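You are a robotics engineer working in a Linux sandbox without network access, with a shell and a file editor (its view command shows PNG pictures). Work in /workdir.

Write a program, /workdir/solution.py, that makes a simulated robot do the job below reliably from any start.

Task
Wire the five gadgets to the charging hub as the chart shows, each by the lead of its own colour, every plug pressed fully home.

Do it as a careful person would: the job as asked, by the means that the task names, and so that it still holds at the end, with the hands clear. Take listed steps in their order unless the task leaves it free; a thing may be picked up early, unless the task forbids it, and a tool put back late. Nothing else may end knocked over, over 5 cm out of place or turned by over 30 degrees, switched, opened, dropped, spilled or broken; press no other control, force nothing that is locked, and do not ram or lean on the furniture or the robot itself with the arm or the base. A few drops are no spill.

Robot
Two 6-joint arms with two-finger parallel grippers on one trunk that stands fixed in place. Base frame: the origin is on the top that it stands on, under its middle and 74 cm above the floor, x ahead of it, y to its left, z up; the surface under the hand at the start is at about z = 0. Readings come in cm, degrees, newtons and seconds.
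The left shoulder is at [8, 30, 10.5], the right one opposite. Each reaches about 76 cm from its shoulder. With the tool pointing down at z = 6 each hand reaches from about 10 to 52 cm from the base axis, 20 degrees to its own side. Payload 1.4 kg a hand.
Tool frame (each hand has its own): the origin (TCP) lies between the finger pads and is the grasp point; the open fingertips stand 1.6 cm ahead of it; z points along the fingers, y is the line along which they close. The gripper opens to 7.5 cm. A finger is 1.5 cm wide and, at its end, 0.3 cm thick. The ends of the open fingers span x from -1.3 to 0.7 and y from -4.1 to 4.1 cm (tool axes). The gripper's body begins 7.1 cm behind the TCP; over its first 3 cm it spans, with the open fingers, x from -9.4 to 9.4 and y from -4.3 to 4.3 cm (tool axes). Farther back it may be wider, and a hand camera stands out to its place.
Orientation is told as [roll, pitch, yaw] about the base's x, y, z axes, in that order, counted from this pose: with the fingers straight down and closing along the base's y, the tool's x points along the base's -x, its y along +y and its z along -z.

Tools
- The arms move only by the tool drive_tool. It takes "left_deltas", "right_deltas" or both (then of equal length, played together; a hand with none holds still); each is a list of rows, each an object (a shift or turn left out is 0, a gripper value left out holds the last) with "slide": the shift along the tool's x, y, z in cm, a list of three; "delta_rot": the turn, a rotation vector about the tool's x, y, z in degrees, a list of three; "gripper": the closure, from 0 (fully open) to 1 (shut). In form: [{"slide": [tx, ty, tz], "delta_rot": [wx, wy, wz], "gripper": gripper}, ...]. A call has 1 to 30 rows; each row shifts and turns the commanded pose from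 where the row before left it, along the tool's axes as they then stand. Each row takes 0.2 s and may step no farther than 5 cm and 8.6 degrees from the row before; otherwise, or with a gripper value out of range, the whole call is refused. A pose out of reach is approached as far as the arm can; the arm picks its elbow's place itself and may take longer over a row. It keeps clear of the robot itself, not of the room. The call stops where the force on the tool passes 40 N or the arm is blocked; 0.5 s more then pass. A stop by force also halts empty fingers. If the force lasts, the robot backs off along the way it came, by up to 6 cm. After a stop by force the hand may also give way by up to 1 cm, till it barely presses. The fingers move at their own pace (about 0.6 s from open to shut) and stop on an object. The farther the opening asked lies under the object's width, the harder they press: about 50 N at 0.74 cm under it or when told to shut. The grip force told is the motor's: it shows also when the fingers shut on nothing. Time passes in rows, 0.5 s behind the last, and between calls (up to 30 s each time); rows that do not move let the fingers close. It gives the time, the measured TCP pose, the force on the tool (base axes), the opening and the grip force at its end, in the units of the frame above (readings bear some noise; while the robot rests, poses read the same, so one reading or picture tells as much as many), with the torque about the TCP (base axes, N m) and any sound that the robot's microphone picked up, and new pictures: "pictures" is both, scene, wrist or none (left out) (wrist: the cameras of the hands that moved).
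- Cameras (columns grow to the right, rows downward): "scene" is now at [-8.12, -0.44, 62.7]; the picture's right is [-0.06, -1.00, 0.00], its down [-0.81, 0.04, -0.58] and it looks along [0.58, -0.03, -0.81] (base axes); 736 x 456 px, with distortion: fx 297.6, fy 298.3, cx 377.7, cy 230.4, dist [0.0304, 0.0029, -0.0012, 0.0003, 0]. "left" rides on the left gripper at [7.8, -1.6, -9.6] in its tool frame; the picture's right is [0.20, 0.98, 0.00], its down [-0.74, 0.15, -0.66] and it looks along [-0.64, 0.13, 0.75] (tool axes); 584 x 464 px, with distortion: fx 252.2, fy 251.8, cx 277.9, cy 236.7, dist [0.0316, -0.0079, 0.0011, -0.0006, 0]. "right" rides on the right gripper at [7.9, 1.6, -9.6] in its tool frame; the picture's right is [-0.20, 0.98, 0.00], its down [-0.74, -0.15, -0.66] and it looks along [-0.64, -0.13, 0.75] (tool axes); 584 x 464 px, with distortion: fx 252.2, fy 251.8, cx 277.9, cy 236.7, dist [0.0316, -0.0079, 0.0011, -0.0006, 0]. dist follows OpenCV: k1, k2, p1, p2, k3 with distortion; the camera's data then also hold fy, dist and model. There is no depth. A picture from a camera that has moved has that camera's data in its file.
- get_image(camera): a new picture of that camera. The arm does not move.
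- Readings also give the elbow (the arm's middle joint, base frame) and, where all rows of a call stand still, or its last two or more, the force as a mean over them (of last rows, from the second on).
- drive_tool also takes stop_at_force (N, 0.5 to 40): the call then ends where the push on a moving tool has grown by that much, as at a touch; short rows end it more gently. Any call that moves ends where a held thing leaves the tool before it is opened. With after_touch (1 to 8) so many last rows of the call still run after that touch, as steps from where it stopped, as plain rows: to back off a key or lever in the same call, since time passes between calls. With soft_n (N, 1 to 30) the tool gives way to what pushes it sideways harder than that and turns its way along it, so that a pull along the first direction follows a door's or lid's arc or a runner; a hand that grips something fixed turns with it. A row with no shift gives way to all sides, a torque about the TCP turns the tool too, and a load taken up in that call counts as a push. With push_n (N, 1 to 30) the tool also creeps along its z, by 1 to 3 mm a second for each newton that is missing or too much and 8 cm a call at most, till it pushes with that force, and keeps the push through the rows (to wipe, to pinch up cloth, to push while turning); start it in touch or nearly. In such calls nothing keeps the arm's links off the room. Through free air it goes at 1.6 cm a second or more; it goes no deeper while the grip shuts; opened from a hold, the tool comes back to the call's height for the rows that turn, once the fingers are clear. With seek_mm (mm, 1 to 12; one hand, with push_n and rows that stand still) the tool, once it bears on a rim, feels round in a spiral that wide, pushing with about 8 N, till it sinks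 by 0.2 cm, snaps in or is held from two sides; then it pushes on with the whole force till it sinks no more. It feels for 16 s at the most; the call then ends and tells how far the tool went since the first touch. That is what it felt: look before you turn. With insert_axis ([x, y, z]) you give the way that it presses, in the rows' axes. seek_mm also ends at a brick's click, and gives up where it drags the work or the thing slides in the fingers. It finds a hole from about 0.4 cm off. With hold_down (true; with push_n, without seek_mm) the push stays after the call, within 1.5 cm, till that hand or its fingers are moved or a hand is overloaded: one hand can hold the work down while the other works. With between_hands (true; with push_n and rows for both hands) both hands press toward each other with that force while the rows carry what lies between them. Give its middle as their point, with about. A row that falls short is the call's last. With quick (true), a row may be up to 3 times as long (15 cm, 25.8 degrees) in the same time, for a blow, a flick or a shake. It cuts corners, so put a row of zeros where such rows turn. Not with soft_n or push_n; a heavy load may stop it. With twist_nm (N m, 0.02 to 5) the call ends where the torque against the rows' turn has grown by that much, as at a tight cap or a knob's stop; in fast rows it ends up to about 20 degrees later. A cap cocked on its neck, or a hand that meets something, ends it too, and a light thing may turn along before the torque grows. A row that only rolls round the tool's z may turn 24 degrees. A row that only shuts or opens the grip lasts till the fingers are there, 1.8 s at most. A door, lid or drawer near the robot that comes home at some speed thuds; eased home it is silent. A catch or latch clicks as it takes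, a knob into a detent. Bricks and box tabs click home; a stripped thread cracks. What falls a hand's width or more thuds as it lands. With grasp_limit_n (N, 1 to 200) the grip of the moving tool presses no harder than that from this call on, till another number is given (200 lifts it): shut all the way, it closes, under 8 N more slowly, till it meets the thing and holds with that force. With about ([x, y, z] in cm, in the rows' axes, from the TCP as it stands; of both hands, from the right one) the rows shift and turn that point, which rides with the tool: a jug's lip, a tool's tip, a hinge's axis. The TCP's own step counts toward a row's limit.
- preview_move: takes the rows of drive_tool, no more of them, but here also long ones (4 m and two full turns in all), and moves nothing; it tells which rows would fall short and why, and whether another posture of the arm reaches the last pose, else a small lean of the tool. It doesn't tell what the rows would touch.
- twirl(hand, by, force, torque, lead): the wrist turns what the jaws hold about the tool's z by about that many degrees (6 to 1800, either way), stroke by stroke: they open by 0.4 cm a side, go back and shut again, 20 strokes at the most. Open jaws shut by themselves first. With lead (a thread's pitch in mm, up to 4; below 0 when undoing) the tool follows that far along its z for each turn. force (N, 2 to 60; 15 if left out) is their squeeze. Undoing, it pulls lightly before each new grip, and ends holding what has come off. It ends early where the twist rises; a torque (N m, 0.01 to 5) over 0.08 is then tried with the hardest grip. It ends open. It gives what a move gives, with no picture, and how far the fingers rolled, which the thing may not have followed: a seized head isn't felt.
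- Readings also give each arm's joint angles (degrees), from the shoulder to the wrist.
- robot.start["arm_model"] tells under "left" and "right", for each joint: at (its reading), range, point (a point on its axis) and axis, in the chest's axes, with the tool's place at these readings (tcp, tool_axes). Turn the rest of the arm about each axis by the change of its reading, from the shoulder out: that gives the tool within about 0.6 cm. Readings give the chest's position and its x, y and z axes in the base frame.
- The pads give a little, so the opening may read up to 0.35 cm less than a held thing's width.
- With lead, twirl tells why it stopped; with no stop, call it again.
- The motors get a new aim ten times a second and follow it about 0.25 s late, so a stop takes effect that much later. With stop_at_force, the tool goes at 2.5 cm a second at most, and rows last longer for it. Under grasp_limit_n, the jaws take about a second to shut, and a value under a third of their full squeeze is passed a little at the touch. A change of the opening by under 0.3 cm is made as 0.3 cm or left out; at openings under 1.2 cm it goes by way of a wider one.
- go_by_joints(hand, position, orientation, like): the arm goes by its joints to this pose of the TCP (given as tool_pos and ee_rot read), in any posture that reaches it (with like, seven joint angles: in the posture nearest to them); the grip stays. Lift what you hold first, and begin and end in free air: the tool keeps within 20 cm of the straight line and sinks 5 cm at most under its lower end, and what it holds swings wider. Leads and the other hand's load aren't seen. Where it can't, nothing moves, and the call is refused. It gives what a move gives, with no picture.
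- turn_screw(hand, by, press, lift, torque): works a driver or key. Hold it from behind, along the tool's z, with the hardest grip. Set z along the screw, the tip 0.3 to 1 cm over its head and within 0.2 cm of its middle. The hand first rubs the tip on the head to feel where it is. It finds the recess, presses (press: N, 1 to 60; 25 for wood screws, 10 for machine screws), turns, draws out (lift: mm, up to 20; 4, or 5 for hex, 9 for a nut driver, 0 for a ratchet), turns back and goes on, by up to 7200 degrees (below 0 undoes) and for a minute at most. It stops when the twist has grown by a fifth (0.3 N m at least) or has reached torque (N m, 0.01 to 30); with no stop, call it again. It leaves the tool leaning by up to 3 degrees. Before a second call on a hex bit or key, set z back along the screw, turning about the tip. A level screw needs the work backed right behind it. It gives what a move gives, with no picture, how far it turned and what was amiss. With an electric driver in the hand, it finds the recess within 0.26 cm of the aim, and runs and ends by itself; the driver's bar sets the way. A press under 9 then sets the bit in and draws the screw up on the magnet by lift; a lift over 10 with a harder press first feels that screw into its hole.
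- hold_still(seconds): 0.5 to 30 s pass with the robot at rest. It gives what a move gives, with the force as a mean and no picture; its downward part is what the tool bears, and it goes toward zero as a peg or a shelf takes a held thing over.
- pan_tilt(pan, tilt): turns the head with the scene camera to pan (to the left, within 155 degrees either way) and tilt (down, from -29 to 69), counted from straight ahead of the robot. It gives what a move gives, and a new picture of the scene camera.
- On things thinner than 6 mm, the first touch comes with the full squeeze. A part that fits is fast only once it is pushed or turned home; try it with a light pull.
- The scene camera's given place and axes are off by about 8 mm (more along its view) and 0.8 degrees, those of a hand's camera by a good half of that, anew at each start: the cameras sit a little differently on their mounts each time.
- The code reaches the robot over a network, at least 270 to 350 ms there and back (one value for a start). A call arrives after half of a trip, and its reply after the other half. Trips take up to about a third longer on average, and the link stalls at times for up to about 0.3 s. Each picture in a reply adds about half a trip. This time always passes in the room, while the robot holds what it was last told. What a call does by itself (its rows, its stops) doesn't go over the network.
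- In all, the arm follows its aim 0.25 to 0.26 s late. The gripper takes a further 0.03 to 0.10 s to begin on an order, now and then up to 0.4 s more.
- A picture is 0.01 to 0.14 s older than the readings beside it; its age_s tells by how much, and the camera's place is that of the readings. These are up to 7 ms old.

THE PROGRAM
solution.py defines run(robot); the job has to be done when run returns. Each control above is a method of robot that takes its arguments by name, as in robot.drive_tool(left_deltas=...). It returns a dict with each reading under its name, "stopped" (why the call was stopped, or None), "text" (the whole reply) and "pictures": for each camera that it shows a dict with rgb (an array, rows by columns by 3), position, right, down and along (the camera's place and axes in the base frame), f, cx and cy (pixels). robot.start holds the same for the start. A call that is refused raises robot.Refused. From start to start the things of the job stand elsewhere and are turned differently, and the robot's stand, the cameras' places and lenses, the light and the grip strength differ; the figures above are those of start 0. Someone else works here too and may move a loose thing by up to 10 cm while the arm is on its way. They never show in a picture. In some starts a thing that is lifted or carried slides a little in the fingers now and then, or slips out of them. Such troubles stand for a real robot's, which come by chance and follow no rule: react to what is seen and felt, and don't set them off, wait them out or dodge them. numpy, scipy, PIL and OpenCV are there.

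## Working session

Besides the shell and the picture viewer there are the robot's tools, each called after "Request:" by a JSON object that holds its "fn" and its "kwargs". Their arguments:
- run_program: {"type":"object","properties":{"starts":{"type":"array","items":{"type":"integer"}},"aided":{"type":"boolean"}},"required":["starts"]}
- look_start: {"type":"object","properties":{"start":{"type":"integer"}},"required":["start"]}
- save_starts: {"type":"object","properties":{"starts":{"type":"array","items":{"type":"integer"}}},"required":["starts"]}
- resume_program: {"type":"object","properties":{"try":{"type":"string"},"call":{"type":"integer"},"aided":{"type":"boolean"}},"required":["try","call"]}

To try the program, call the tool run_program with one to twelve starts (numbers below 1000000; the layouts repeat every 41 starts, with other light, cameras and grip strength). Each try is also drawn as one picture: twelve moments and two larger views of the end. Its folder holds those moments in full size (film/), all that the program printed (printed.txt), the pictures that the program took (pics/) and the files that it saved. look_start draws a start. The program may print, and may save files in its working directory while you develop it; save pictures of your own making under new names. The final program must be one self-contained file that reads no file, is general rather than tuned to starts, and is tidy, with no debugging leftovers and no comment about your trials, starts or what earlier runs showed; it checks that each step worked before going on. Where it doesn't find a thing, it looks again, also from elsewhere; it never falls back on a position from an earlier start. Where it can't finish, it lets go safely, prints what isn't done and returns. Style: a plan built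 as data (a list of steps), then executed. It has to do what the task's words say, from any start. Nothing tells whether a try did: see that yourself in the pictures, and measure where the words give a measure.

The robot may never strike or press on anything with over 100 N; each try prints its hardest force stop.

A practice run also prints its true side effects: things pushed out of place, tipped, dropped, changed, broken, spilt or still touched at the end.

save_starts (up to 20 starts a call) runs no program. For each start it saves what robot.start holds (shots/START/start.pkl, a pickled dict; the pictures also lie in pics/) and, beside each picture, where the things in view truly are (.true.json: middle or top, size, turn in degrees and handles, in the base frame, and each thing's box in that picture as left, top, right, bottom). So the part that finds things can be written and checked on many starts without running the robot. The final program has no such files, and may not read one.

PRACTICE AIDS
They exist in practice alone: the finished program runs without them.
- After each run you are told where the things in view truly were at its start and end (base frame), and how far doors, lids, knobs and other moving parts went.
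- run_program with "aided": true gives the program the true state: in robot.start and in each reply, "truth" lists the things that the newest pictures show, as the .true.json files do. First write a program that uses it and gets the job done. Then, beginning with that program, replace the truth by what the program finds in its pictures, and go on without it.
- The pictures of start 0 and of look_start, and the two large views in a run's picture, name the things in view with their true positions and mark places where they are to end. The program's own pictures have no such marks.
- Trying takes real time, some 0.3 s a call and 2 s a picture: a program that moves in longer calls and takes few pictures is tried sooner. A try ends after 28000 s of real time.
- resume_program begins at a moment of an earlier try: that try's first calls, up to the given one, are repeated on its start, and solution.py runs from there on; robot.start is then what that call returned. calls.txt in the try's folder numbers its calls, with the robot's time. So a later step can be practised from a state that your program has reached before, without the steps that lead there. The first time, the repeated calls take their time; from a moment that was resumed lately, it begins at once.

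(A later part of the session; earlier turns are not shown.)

```bash
cd /workdir && cat parts/p8a*.py
```

```text
# ---------------------------------------------------------------- seeing the leads

ENDS = ("hub", "gadget")
CROWDED = 0.35


def other_end(end):
    return ENDS[end == ENDS[0]]


def plug_shape(colour, end):
    return PLUGS["wide" if end == "hub" else GADGETS[colour].socket]


def plugs_in(station):
    return [station.socket(*plug)[2] + block(-4.0, 0, 2.0, -0.7, 0.7) for plug in station.plugged]


def fixed_solids(station, colour=None):
    """The hub, the gadgets and the plugs that are in.  Feet before which a plug of this colour shows are left out."""
    things = [("white", HUB, station.hub), *((name, GADGETS[name], pose) for name, pose in station.gadgets.items())]
    return [np.maximum(body_hull(body, pose), [-np.inf, -np.inf, 1.6 if colour and name in unlike(colour) else 0])
            for name, body, pose in things] + plugs_in(station)


def free_plugs(station, colour, scene):
    """The poses of a lead's loose plugs in a head view, by their ends."""
    view, hidden, shares = scene
    ends = [end for end in ENDS if (colour, end) not in station.plugged]
    if not ends:
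        return {}
    found = find_plugs(view, shares, colour, plug_shape(colour, ends[-1]), hidden | covered(view, fixed_solids(station, colour), 1),
                       (0, rail_x(station.hub)), (station.hub[1] - 52, station.wall), 0.2, 5)
    note("  plugs", colour, [(s.pose.round(1).tolist(), round(float(s.quality), 2), round(float(s.breadth), 2)) for s in found])  #DEV
    found = [sighting for sighting in found if sighting.quality > 0.35][:len(ends)]
    if station.second_look and station.second_look[0] == colour:
        _, seemed, closer = station.second_look
        found = [replace(s, pose=closer) if distance(s.middle, seemed) < 1.3 else s for s in found]
    found.sort(key=lambda sighting: -sighting.breadth)
    if len(found) < len(ends):
        ends = ends[::-1] if found and found[0].breadth < 1.5 else ends
    if colour in station.identified:
        known_end, place = station.identified[colour]
        if any(distance(sighting.pose, place) < 1.5 and end != known_end for sighting, end in zip(found, ends)):
            ends = ends[::-1]
    return {end: sighting.pose for end, sighting in zip(ends, found)}


def unlike(colour):
    """The colours that cannot be taken for this one: the rim of a blue thing on wood looks white."""
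    return set(TINTS) - ({"blue", "white"} if colour in ("blue", "white") else {colour})


def clutter(station, colour, poses, wider=1.0):
    """How much of other things, or of the robot, shows round a plug of this colour at each of these poses."""
    view, hidden, shares = station.scene
    things = np.max([hidden.astype(np.float32), *(shares[name + " cord"] for name in TINTS if name != colour)], 0)
    beside = np.array([(x - BY_HANDLE, y, 0.3) for x in np.arange(-2.2 * wider, 2.3 * wider, 0.55)
                       for y in np.arange(-1.8 * wider, 1.9 * wider, 0.45)])
    return ramp(view.sample(np.array([placed(beside, pose) for pose in poses]), things, outside=1).max(-1), 0.3, 0.7)


def crowding(station, colour, pose, back, breadth):
    """How much lies where the fingers would come down to take a plug or a cord this far behind a pose."""
    view, _, shares = station.scene
    things = covered(view, fixed_solids(station), 1)
    tips = covered(view, [placed(block(0, 1, 0.8, 0.3, 0.7), place) for name in GADGETS if name != colour
                          for place in station.loose[name].values()])

    def most(colours, ys):
        grid = plane_grid(placed(np.array([-back, 0, 0.3]), pose), along(pose[2]), along(pose[2] + 90),
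                          np.linspace(-1.0, 0.8, 7), np.r_[ys, -ys])
        return np.sort(view.sample(grid, np.max([tips, *(shares[name] for name in colours)], 0) * ~things), None)[-2]

    return max(0.6 * most([name + " cord" for name in unlike(colour)], np.linspace(0, breadth / 2 + 0.7, 6)),
               most(TINTS, breadth / 2 + np.array([0.65, 0.85])))


def cord_map(station, colour):
    """How plainly each pixel of the head view shows this cord; where something may hide it, it counts a little."""
    view, hidden, shares = station.scene
    crossed = np.max([shares[name + " cord"] for name in unlike(colour)], 0)
    cord = np.maximum(shares[colour + " cord"], 0.3 * crossed)
    cord[hidden | covered(view, fixed_solids(station, colour), 1)] = 0.3
    cord[covered(view, [placed(block(-2.7, 1, 2.0, 0, 1), pose) for pose in station.loose[colour].values()])] = 0
    return cord


def trace_cord(view, cord, length, starts, finish=None):
    """The likeliest course of a cord from one of these poses, toward its other end if that is known.

    Gives a pose for every cm of its length, and whether the cord shows there.
    """
    turns = np.arange(-36, 37, 9)
    courses, scores = np.array([[[*start, 1.0]] for start in starts]), np.zeros(len(starts))
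    for left in range(length)[::-1]:
        last = courses[:, -1, None]
        angles = np.radians(last[..., 2] + turns / 2)
        places = last[..., :2] + np.stack([np.cos(angles), np.sin(angles)], -1)
        shown = view.sample(np.dstack([places, np.full(angles.shape, 0.2)]), cord)
        retraced = (abs(places[:, :, None] - courses[:, None, :-4, :2]).max(-1) < 0.6).any(-1)
        steps = np.dstack([places, last[..., 2] + turns, shown]).reshape(-1, 4)
        totals = (scores[:, None] + ramp(shown, 0.1, 0.7) * (1 - 0.8 * retraced) - 0.3 * (turns / 36) ** 2).ravel()
        ranks = totals if finish is None else totals - np.maximum(np.hypot(*(steps[:, :2] - finish[:2]).T) - left - 2, 0)
        order = np.argsort(-ranks)
        firsts = np.unique(np.round(steps[order, :3] / [0.4, 0.4, 15]), axis=0, return_index=True)[1]
        keep = order[np.sort(firsts)[:250]]
        courses, scores = np.concatenate([courses[keep // len(turns)], steps[keep, None]], 1), totals[keep]
    return courses[0, :, :3], courses[0, :, 3] > 0.35


def cord_end(station, colour, end):
    """The pose at which the cord seems to leave a plug, lying or plugged in, or None if the plug does not show."""
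    if (colour, end) in station.plugged:
        _, pose, socket = station.socket(colour, end)
        view = station.scene[0]
        return np.r_[view.on_level(view.project(socket - 3.6 * along(pose[2])), 0.2)[0, :2], pose[2] + 180]
    pose = station.loose[colour].get(end)
    return None if pose is None else pose - 3.2 * along(pose[2]) + [0, 0, 180]


def trace_lead(station, colour, end="gadget"):
    """The course of a lead from this end to the other, and where it shows.  Without a plug, any stretch of it will do."""
    view, cord, length = station.scene[0], cord_map(station, colour), GADGETS[colour].cord
    start, finish = (cord_end(station, colour, name) for name in (end, other_end(end)))
    if start is not None:
        return trace_cord(view, cord, length, [start], finish)
    if finish is None:
        grid = plane_grid(0.2 * UP, along(0), along(90), np.arange(4, station.hub[0] - 5, 0.25),
                          np.arange(station.hub[1] - 42, station.wall - 2, 0.25))
        above = view.sample(grid, cord)
        thin = cv2.blur(above, (5, 5)) - cv2.blur(above, (21, 21))
        seed = grid.reshape(-1, 3)[thin.argmax(), :2]
        course, shown = trace_cord(view, cord, length, [(*seed, heading) for heading in range(0, 360, 15)])
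        finish = course[np.cumsum(shown - 0.5).argmax()] + [0, 0, 180]
    course, shown = trace_cord(view, cord, length, [finish])
    return course[::-1] + [0, 0, 180], shown[::-1]


def is_draped(station, colour):
    """Whether a good part of a lead lies on or behind the hub or the gadgets."""
    view, course = station.scene[0], trace_lead(station, colour)[0]
    behind = view.sample(course[None] * [1, 1, 0], covered(view, fixed_solids(station)).astype(np.float32))
    return behind.sum() > 9


def is_crossed(station, colour):
    """Whether another lead lies over or under this one."""
    def line(name):
        plugs = [pose - back * along(pose[2]) for pose in station.loose[name].values() for back in (0, 1, 2)]
        return np.vstack([trace_lead(station, name)[0], *plugs])[:, :2]

    others = np.vstack([line(name) for name in GADGETS if name != colour])
    return np.linalg.norm(line(colour)[:, None] - others, axis=2).min() < 0.75


def survey_plugs(station):
    station.survey()
    station.loose = {colour: free_plugs(station, colour, station.scene) for colour in GADGETS}


# ---------------------------------------------------------------- taking plugs and cords

PLUG_TILT = 42
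HOVER = 6.5
CARRY = 3.5
LIFT_OVER = 22
STAND_OFF = 6.5
LOOK_RISE = 5.5  # from this far above its socket, the face shows below the fingers
BY_HANDLE = 1.35  # how far behind the front of its handle a plug is taken
CORD_OPENING = 2.0
CORD_TILTS = (0, 20, PLUG_TILT)  # upright fingers have most of their pads on a cord


def plug_hold(heading=0, tilt=PLUG_TILT, lean=0, back=BY_HANDLE):
    """The tool's pose in a lying plug's frame, with the fingertips on the table on either side of it."""
    axes = rx(lean) @ aim(heading, tilt)
    return -back * along(0) - 0.75 * along(heading) + 0.012 * abs(lean) * UP - axes @ FINGER_HEEL, axes


def facing(socket, heading, held, gap, across=0.0, rise=0.0):
    """The tool's pose that holds the front of a plug's handle this far before a socket."""
    axes = rz(heading) @ held[1].T
    return socket + rz(heading) @ [-gap, across, rise] - axes @ held[0], axes


def held_as_planned(shape, tilt=PLUG_TILT):
    place, axes = plug_hold(0, tilt)
    return (shape.height / 2 * UP - place) @ axes, axes.T


def viewpoint(arm, socket, heading, held):
    """A pose before a socket with the plug's nose down, so that the hand's camera sees it against the table."""
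    far = ramp(distance(socket, arm_base(arm.hand)), 54, 59)
    position, axes = facing(socket, heading, (held[0], held[1] @ ry(-18)), STAND_OFF, 0, 0.5)
    return position + 4 * far * along(bearing(arm_base(arm.hand) - socket)), axes


def can_take(arm, pose, hold, room, slack=0):
    return arm.reaches([tool_at(pose + [0, 0, twist], hold, rise) for twist in {-slack, slack} for rise in (0, HOVER)],
                       room, 0.2, 3.0)


def arms_for_socket(station, colour, end):
    _, pose, socket = station.socket(colour, end)
    held = held_as_planned(plug_shape(colour, end))
    poses = [facing(socket, pose[2], held, gap, 0, rise) for gap, rise in ((0.5, 0), (STAND_OFF, 0), (STAND_OFF, LOOK_RISE))]
    return [arm for arm in sorted(station.arms, key=lambda arm: distance(arm_base(arm.hand), socket))
            if arm.reaches(poses + [viewpoint(arm, socket, pose[2], held)], station.room(), -0.3, 2.0)]


def look_closely(station, arm, colour, shape, pose):
    """Checks with the hand's camera that a plug still lies there, and gives its pose more exactly."""
    view, hidden = arm.look()
    middle = placed(np.array([-BY_HANDLE, 0, 0]), pose)
    shares = colour_shares(view, middle, 14)
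    found = find_plugs(view, shares, colour, shape, hidden | covered(view, fixed_solids(station, colour)),
                       (middle[0] - 4.5, middle[0] + 4.5), (middle[1] - 4.5, middle[1] + 4.5), 0.1, 3)
    note("close look", pose, [(np.round(s.pose - pose, 2).tolist(), round(float(s.quality), 2), round(float(s.breadth), 2)) for s in found])  #DEV
    twins = [place for place in station.loose[colour].values() if distance(place, pose) > 0.5]
    found = [sighting for sighting in found if sighting.quality > (0.3 if distance(sighting.middle, middle) < 1.5 else 0.7)
             and all(distance(sighting.pose, place) > 1.5 for place in twins)]
    for sighting in found:
        if distance(sighting.middle, middle) < 1.5 and abs(wrap(sighting.pose[2] - pose[2])) < 25:
            # The hand's slanting view is sure across its line of sight; along it, the head's steep one is better.
            sight_line = along(bearing(middle - view.position))
            return sighting.pose - 0.75 * np.clip((sighting.pose - pose) @ sight_line, -0.8, 0.8) * sight_line
    if found and not station.second_look:
        station.second_look = colour, middle, min(found, key=lambda sighting: distance(sighting.middle, middle)).pose
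        raise Trouble(f"the {colour} plug lies otherwise than it seemed")
    handle = covered(view, [placed(plug_solids(shape)[0], pose)]) & ~hidden
    note("  colour there", handle.sum(), shares[colour][handle].mean() if handle.any() else None)  #DEV
    if handle.sum() > 50 and shares[colour][handle].mean() < 0.2:
        raise Trouble(f"the {colour} plug is no longer where it was")
    return pose


def was_missed(station, colour, pose):
    return any(name == colour and distance(place, pose) < 0.8 for name, place in station.misses)


def pinch(arm, pose, hold, width):
    """Feels for the table with the fingertips on either side of something so wide and shuts them."""
    arm.settle(*tool_at(pose, hold, 1.6), within=0.12, step=2.0)
    if arm.pose[0][2] > tool_at(pose, hold, 2.4)[0][2]:
        raise Trouble("something holds the hand up")
    for depth in (0.35, 0.7, 1.05):
        arm.move(*tool_at(pose, hold, -depth), push=(0 * UP, FINGER_HEEL), step=0.7)
        if arm.pose[0][2] > tool_at(pose, hold, 0.27 - depth)[0][2]:
            break
    if abs(hold[1][2, 1]) > 0.05:  # a leaning hand stands on one finger and has to sink as it closes
        arm.move(*tool_at(pose, hold, -depth - 0.25), push=(0 * UP, FINGER_HEEL), opening=width + 0.4, still=3)
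    arm.station.second_look = None
    note("down", arm.pose[0] - tool_at(pose, hold)[0], arm.force)  #DEV
    arm.grip(0)
    note("width", arm.opening, width)  #DEV


def take_plug(station, arm, colour, end, pose, hold):
    """Looks at a lying plug from close by and grips it.  Gives False if it stands on edge between the fingers."""
    shape, other = plug_shape(colour, end), other_end(end)
    arm.travel(arm.model.joints(*tool_at(pose, hold, HOVER)), station.room(), opening=shape.width + 1.5, look=True)
    seen = look_closely(station, arm, colour, shape, pose)
    station.misses.append((colour, pose))
    pinch(arm, seen, hold, shape.width)
    misfit = {name: arm.opening + 0.1 - plug_shape(colour, name).width for name in ENDS}
    if abs(misfit[other]) < 0.12 and (colour, other) not in station.plugged:
        station.misses.pop()
        station.identified[colour] = other, pose
        raise Trouble(f"this is the {colour} plug for the {other}")
    if arm.opening < 0.6 or misfit[end] > 0.2:
        raise Trouble(f"the fingers have not closed on the {colour} plug alone")
    station.misses.pop()
    return misfit[end] > -0.2


def take_cord(station, arm, colour, spot, hold):
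    arm.travel(arm.model.joints(*tool_at(spot, hold, HOVER)), station.room(), opening=CORD_OPENING)
    station.misses.append((colour, spot))
    pinch(arm, spot, hold, 0.4)
    if not 0.02 < arm.opening < 0.35:
        raise Trouble(f"the fingers have not closed on the {colour} cord alone")
    station.misses.pop()
< truncated lines 286-328 >
...* sine + pose[2] - frame[2]], -1)


def hairpin(station, colour):
    """The free spots on a lead's bend, the poses of its plugs when it is at ease, and the frame between these."""
    course, shown = trace_lead(station, colour)
    plugs = station.loose[colour]
    turning = (course[6:, 2] - course[:-6, 2]) * shown[3:-3]
    off_middle = abs(np.arange(len(turning)) - len(turning) // 2) * len(plugs) / 2
    k = np.argmax(abs(turning) - 6 * off_middle ** 2)
    if abs(turning[k]) < 50:
        return [], None, None
    bend = np.r_[course[k + 3, :2], wrap(course[k + 3, 2] + 90 * np.sign(turning[k]))]
    if len(plugs) < 2 or abs(distance(*plugs.values()) - HAIRPIN_GAP) > 1.2 or abs(wrap(np.subtract(*plugs.values())[2])) > 25:
        plugs = {end: bend + rz(bend[2]) @ [GADGETS[colour].cord / 2 + 2, side * HAIRPIN_GAP / 2, 0] for end, side in zip(ENDS, (1, -1))}
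    middle = np.mean(list(plugs.values()), 0)
    spots = [np.r_[course[n, :2], course[n - 1:n + 2, 2].mean()] for n in k + 3 + np.array([0, 1, -1, 2, -2]) if shown[n]]
    return [spot for spot in spots if is_free(station, colour, spot)], plugs, np.r_[middle[:2], bearing(middle - bend)]


def way_to_socket(station, colour, end, poses):
    """How far forward, and how far outward from its other strand, a plug has to go from these poses to its socket."""
    x, y = (station.socket(colour, end)[2][:2] - [STAND_OFF, 0] - poses[..., :2]).T
    cosine, sine = np.cos(np.radians(poses[..., 2])), np.sin(np.radians(poses[..., 2]))
    return x * cosine + y * sine, (y * cosine - x * sine) * (1 if end == "hub" else -1)


def would_kink(station, colour, end, pose):
    """Whether the first plug of a lead would be pushed back along its own cord or drawn across the other strand."""
    forward, outward = way_to_socket(station, colour, end, pose)
    return outward < (7 if -forward > 0.45 * GADGETS[colour].cord else -5)


def lies_well(station, colour, end):
    """Whether a loose lead can be plugged in as it lies, with this end first."""
    plugs = station.loose[colour]
    return (len(plugs) == len(ENDS) and all(crowding(station, colour, pose, BY_HANDLE, 2.0) < CROWDED for pose in plugs.values())
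            and any(grips(station, plugs[other_end(end)], BY_HANDLE))
            and not would_kink(station, colour, end, plugs[end]) and not is_crossed(station, colour))


def hanging_path(arm, hold, stops):
    """The joint path of a hand that holds a cord, through stops (x, y, heading, height).  Up high it may lean outward."""
    path = []
    for a, b in zip(stops, stops[1:]):
        for stop in np.linspace(a, b, int(np.linalg.norm((b - a) / [2, 2, 6, 2])) + 2)[1:]:
            position, axes = tool_at(stop, hold, stop[3])
            spot = stop[[0, 1, 3]]
            leans = (turn(-lean * along(bearing(spot - arm_base(arm.hand)) + 90)) for lean in np.arange(0, min(6 + 3 * spot[2], 60), 3))
            joints = (arm.model.joints(spot + lean @ (position - spot), lean @ axes) for lean in leans)
            path.append(next((q for q in joints if q is not None), None))
            if path[-1] is None or len(path) > 1 and abs(path[-1] - path[-2]).max() > 30:
                return None
    return path


def lay_out_goals(station, colour, end, plugs, frame, spot):
    """Poses for a hairpin's frame with both plugs on bare table and the first one near its socket, the best first."""
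    socket = station.socket(colour, end)[2]
    goals = np.array(list(itertools.product(np.arange(station.hub[0] - 11, 16, -2.5), socket[1] + np.arange(-15, 31, 2.5),
                                            np.arange(-30, 121, 15))))
    first, second, bend = (riding(pose, frame, goals) for pose in (plugs[end], plugs[other_end(end)], spot))
    forward, outward = way_to_socket(station, colour, end, first)
    cost = (0.12 * np.hypot(forward, outward) + 0.15 * np.maximum(-forward, 0) + 0.5 * np.maximum(3 - 0.3 * forward - outward, 0)
            + 0.02 * abs(wrap(first[:, 2])) + 0.1 * np.maximum(station.hub[0] - 16 - goals[:, 0], 0)
            + 0.05 * np.hypot(*way_to_socket(station, colour, other_end(end), second))
            + 0.3 * np.maximum(station.hub[1] - 48 - bend[:, 1], 0) + 0.3 * np.maximum(13 - bend[:, 0], 0)
            + 4 * clutter(station, colour, bend))
    for poses in (first, second):
        cost += 6 * clutter(station, colour, poses) + 3 * clutter(station, colour, poses, 1.6)
    middles = np.c_[(goals[:, :2] + bend[:, :2]) / 2, np.zeros((len(goals), 2))]
    roomy = (Room.gaps(middles, [TRUNK, *ARM_BASES]).min(1) > 4) & (np.maximum(first, second)[:, 1] < station.wall - 6)
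    order = [k for k in np.argsort(cost) if roomy[k]]
    return zip(cost[order], goals[order], first[order], second[order], bend[order])


def plan_lay_out(station, colour, end):
    """The arm, the hold, the spot on the bend, the path and the bend's last pose for laying a lead out.  Or None."""
    spots, plugs, frame = hairpin(station, colour)
    room, height = station.room(floor=-5), LAYING[0][1] * (GADGETS[colour].cord / 2 + 2)
    takers = {name: arms_for_socket(station, colour, name) for name in ENDS}

    def takeable(name, pose):
        return any(can_take(arm, pose, plug_hold(), room, 12) for arm in takers[name])

    best, lowest = None, 28
    for tilt, (rank, spot) in itertools.product(CORD_TILTS, enumerate(spots)):
        handicap = 0.12 * tilt + 0.7 * rank
        lifts = [(arm, hold, hanging_path(arm, hold, [np.r_[spot, 0], np.r_[spot, height]]))
                 for arm, hold in (grips(station, spot, 0, tilts=(tilt,)) if handicap + 3 < lowest else ())]
        lifts = [(arm, hold, path) for arm, hold, path in lifts if arm.is_clear(path, room, 0.2, CORD_OPENING)]
        for cost, goal, first, second, bend in lay_out_goals(station, colour, end, plugs, frame, spot) if lifts else ():
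            if handicap + cost > lowest:
                break
            usable = [lift for lift in lifts if can_take(lift[0], bend, lift[1], room)]
            if not usable or not takeable(end, first):
                continue
            cost += handicap + 4 * (not takeable(other_end(end), second))
            bend[2] = spot[2] + wrap(bend[2] - spot[2])
            stroke = (distance(goal, bend) + 2.5) * along(goal[2])
            stops = [np.r_[spot, height], *(np.r_[bend + (1 - back) * stroke, rise * height / LAYING[0][1]] for back, rise in LAYING)]
            for arm, hold, lift in usable if cost < lowest else ():
                path = hanging_path(arm, hold, stops)
                if arm.is_clear(path, room, 0.2, CORD_OPENING):
                    best, lowest = (arm, hold, spot, lift + path, bend), cost
                    station.predicted = {end: first, other_end(end): second}, cost  #DEV
                    break
    return best


def lay_out(station, colour, end):
    """Lifts a lead by its bend and lays it on top of the others, with this end handy to its socket.  Gives False if no arm can."""
    plan = plan_lay_out(station, colour, end)
    if plan:
        arm, hold, spot, path, bend = plan
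        note("LAY", colour, end, spot, arm.hand, round(float(tilt_of(hold[1]))), *station.predicted)  #DEV
        take_cord(station, arm, colour, spot, hold)
        arm.follow(path, step=1.5)
        set_down(arm, bend, hold, CORD_OPENING)
        station.on_top = colour
    return bool(plan)


# ---------------------------------------------------------------- shifting one plug

def relay_goals(station, colour, end, pose, headings, stretch):
    """Poses at which a plug may be laid down, the best first: on the way to its socket, or with the cord drawn out."""
    socket, other = station.socket(colour, end)[2], other_end(end)
    goals = np.array(list(itertools.product(np.arange(station.hub[0] - 12, 11, -3), pose[1] + np.arange(-36, 37, 3), headings)))
    cost = (0.6 * np.hypot(*(goals - pose).T[:2]) + 0.6 * np.hypot(*(goals - socket).T[:2]) + 0.08 * abs(goals[:, 2])
            + 0.04 * abs(wrap(goals[:, 2] - pose[2])) + 30 * clutter(station, colour, goals))
    if (colour, other) in station.plugged:
        away = goals - station.socket(colour, other)[2]
        spare = 0.9 * GADGETS[colour].cord - np.hypot(*away.T[:2])
        cost += 3 * np.maximum(-spare, 0) + 4 * np.maximum(spare + 7 - 0.9 * GADGETS[colour].cord, 0)
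        cost += stretch * (2 * abs(spare) + 0.2 * abs(wrap(goals[:, 2] - bearing(away.T))))
    elif other in station.loose[colour]:
        cost += 4 * np.maximum(6 - np.hypot(*(goals - station.loose[colour][other]).T[:2]), 0)
    return goals[np.argsort(cost)]


def plan_relay(station, colour, end, pose, holds, stretch=False, part_way=False):
    """A way to lay a plug where an arm that reaches its socket can take it from behind, or just part of the way round.  Or None."""
    room, takers = station.room(floor=-5), arms_for_socket(station, colour, end)
    headings = pose[2] - np.sign(pose[2]) * np.array([55, 70, 85]) if part_way else np.arange(-90, 91, 15)
    for goal in relay_goals(station, colour, end, pose, headings, stretch)[:1500] if holds else ():
        sprung = goal + [0, 0, 0.3 * wrap(pose[2] - goal[2])]  # the springy lead turns its plug part of the way back
        behind = goal - 5 * along(goal[2])
        if part_way or any(can_take(arm, sprung, plug_hold(), room, 18) for arm in takers):
            for arm, hold in holds:
                if can_take(arm, goal, hold, room) and can_take(arm, behind, hold, room):
                    if arm.level_route(tool_at(pose, hold, CARRY), tool_at(behind, hold, 2), room, 2.0, (0,)):
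                        return arm, hold, behind, goal
    return None


def lay_down(station, colour, end, arm, hold, behind, goal):
    """Carries a gripped plug to its goal, coming from behind so that the lead lies straight."""
    carry_plug(station, arm, tool_at(behind, hold, 2))
    arm.move(*tool_at(goal, hold, 1.2), step=1.5)
    set_down(arm, goal, hold, plug_shape(colour, end).width + 1.8)


def relay(station, colour, end, pose, leans, part_way=False):
    """Lays a plug down anew, clear of other things and pointing toward the sockets.  Gives False if no arm can."""
    holds = list(itertools.islice(grips(station, pose, BY_HANDLE, leans), 8))
    plan = plan_relay(station, colour, end, pose, holds, part_way=part_way)
    if plan:
        note("RELAY", colour, end, pose, plan[3], plan[0].hand, plan[1][0], plan[1][1][:, 2])  #DEV
        take_plug(station, plan[0], colour, end, pose, plan[1])
        lay_down(station, colour, end, *plan)
    return bool(plan)


def pulls(station, colour, end, pose, spot):
    """Shifts of a spot on the cord that would bring the plug at this pose into the open, the best first."""
    shifts = np.array([length * along(heading) for length in (6, 10, 14) for heading in range(0, 360, 20)])
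    if (colour, other_end(end)) in station.plugged:
        anchor = station.socket(colour, other_end(end))[2]
        slack = max(0.95 * GADGETS[colour].cord - distance(spot, pose), distance(spot, anchor))
        shifts = shifts[np.hypot(*(spot + shifts - anchor).T[:2]) < slack]
    places = pose + shifts
    cost = (np.maximum(abs(places[:, 0] - station.hub[0] + 18) - 4, 0) + 0.25 * abs(places[:, 1] - station.socket(colour, end)[2][1])
            + 1.5 * np.maximum(shifts @ along(spot[2]) + 3, 0) + 10 * clutter(station, colour, places))
    return shifts[np.argsort(cost)][:8]


def draw_cord(station, colour, end, pose, spots):
    """Draws the part of a lead at this pose into the open by one of these spots on its cord.  Gives False if no arm can."""
    room = station.room(floor=-5)
    for spot in (spot for spot in spots if is_free(station, colour, spot)):
        holds = list(grips(station, spot, 0, tilts=CORD_TILTS))
        for shift, (arm, hold) in itertools.product(pulls(station, colour, end, pose, spot) if holds else (), holds):
            path = arm.straight(tool_at(spot + shift, hold, 1.2), tool_at(spot, hold, 1.2))
            if arm.is_clear(path, room, 0.2, 1.0) and can_take(arm, spot + shift, hold, room):
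                note("TUG", colour, end, pose, spot, shift, arm.hand, hold[1][:, 2])  #DEV
                take_cord(station, arm, colour, spot, hold)
                arm.follow(path, step=1.0)
                set_down(arm, spot + shift, hold, CORD_OPENING)
                return True
    return False


def tug(station, colour, end):
    """Draws a plug that cannot be seen or gripped into the open by its cord.  Gives False if no arm can."""
    course, shown = trace_lead(station, colour, end)
    course += [0, 0, 180]
    pose = station.loose[colour].get(end, course[0] + 3.2 * along(course[0, 2]))
    return draw_cord(station, colour, end, pose, course[2:-5][shown[2:-5]][:20])


def clear_way(station, boxes):
    """Draws a loose lead out of these boxes on the table.  Gives False if there is none that can be."""
    for colour in GADGETS:
        for end, pose in station.loose[colour].items():
            course, shown = trace_lead(station, colour, end)
            lead = np.vstack([pose, pose - 2 * along(pose[2]), course[shown] + [0, 0, 180]])
            gaps = Room.gaps(np.c_[lead[:, :2], np.zeros((len(lead), 2))], boxes).min(1)
            worst = np.argmax(gaps < 0.4)
            if gaps[worst] < 0.4 and draw_cord(station, colour, end, lead[worst], lead[max(worst, 4):][:20]):
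                return True
    return False


def draw_off(station, colour):
    """Lifts a plug over the thing that its lead lies on or round, and draws the lead away.  Gives False if no arm can."""
    room = station.room(floor=-5)
    for end in station.loose[colour]:
        pose, course = station.loose[colour][end], trace_lead(station, colour, end)[0]
        snag, far_end = course[course[:, 0].argmax()], course[-1]
        over = [np.r_[min(x, rail_x(station.hub)), y, pose[2], LIFT_OVER] for x, y, _ in (pose, snag, far_end)]
        holds = list(grips(station, pose, BY_HANDLE))
        for length, swing, (arm, hold) in itertools.product((34, 27, 20), (0, 20, -20, 40, -40), holds):
            goal = np.r_[(snag + length * along(bearing(far_end - snag) + swing))[:2], pose[2]]
            if goal[0] > 14 and can_take(arm, goal, hold, room):
                path = hanging_path(arm, hold, [np.r_[pose, 0], *over, np.r_[goal, CARRY]])
                if arm.is_clear(path, room, 0.2, 2.0):
                    note("DRAW OFF", colour, end, pose, snag, far_end, goal, arm.hand)  #DEV
                    take_plug(station, arm, colour, end, pose, hold)
                    arm.follow(path, step=1.0)
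                    set_down(arm, goal, hold, plug_shape(colour, end).width + 1.5)
                    return True
    return False


def free_leads(station):
    """Draws the leads off the hub and the gadgets."""
    for colour in GADGETS:
        for _ in range(3):
            if not (station.loose[colour] and is_draped(station, colour) and draw_off(station, colour)):
                break
            survey_plugs(station)
```

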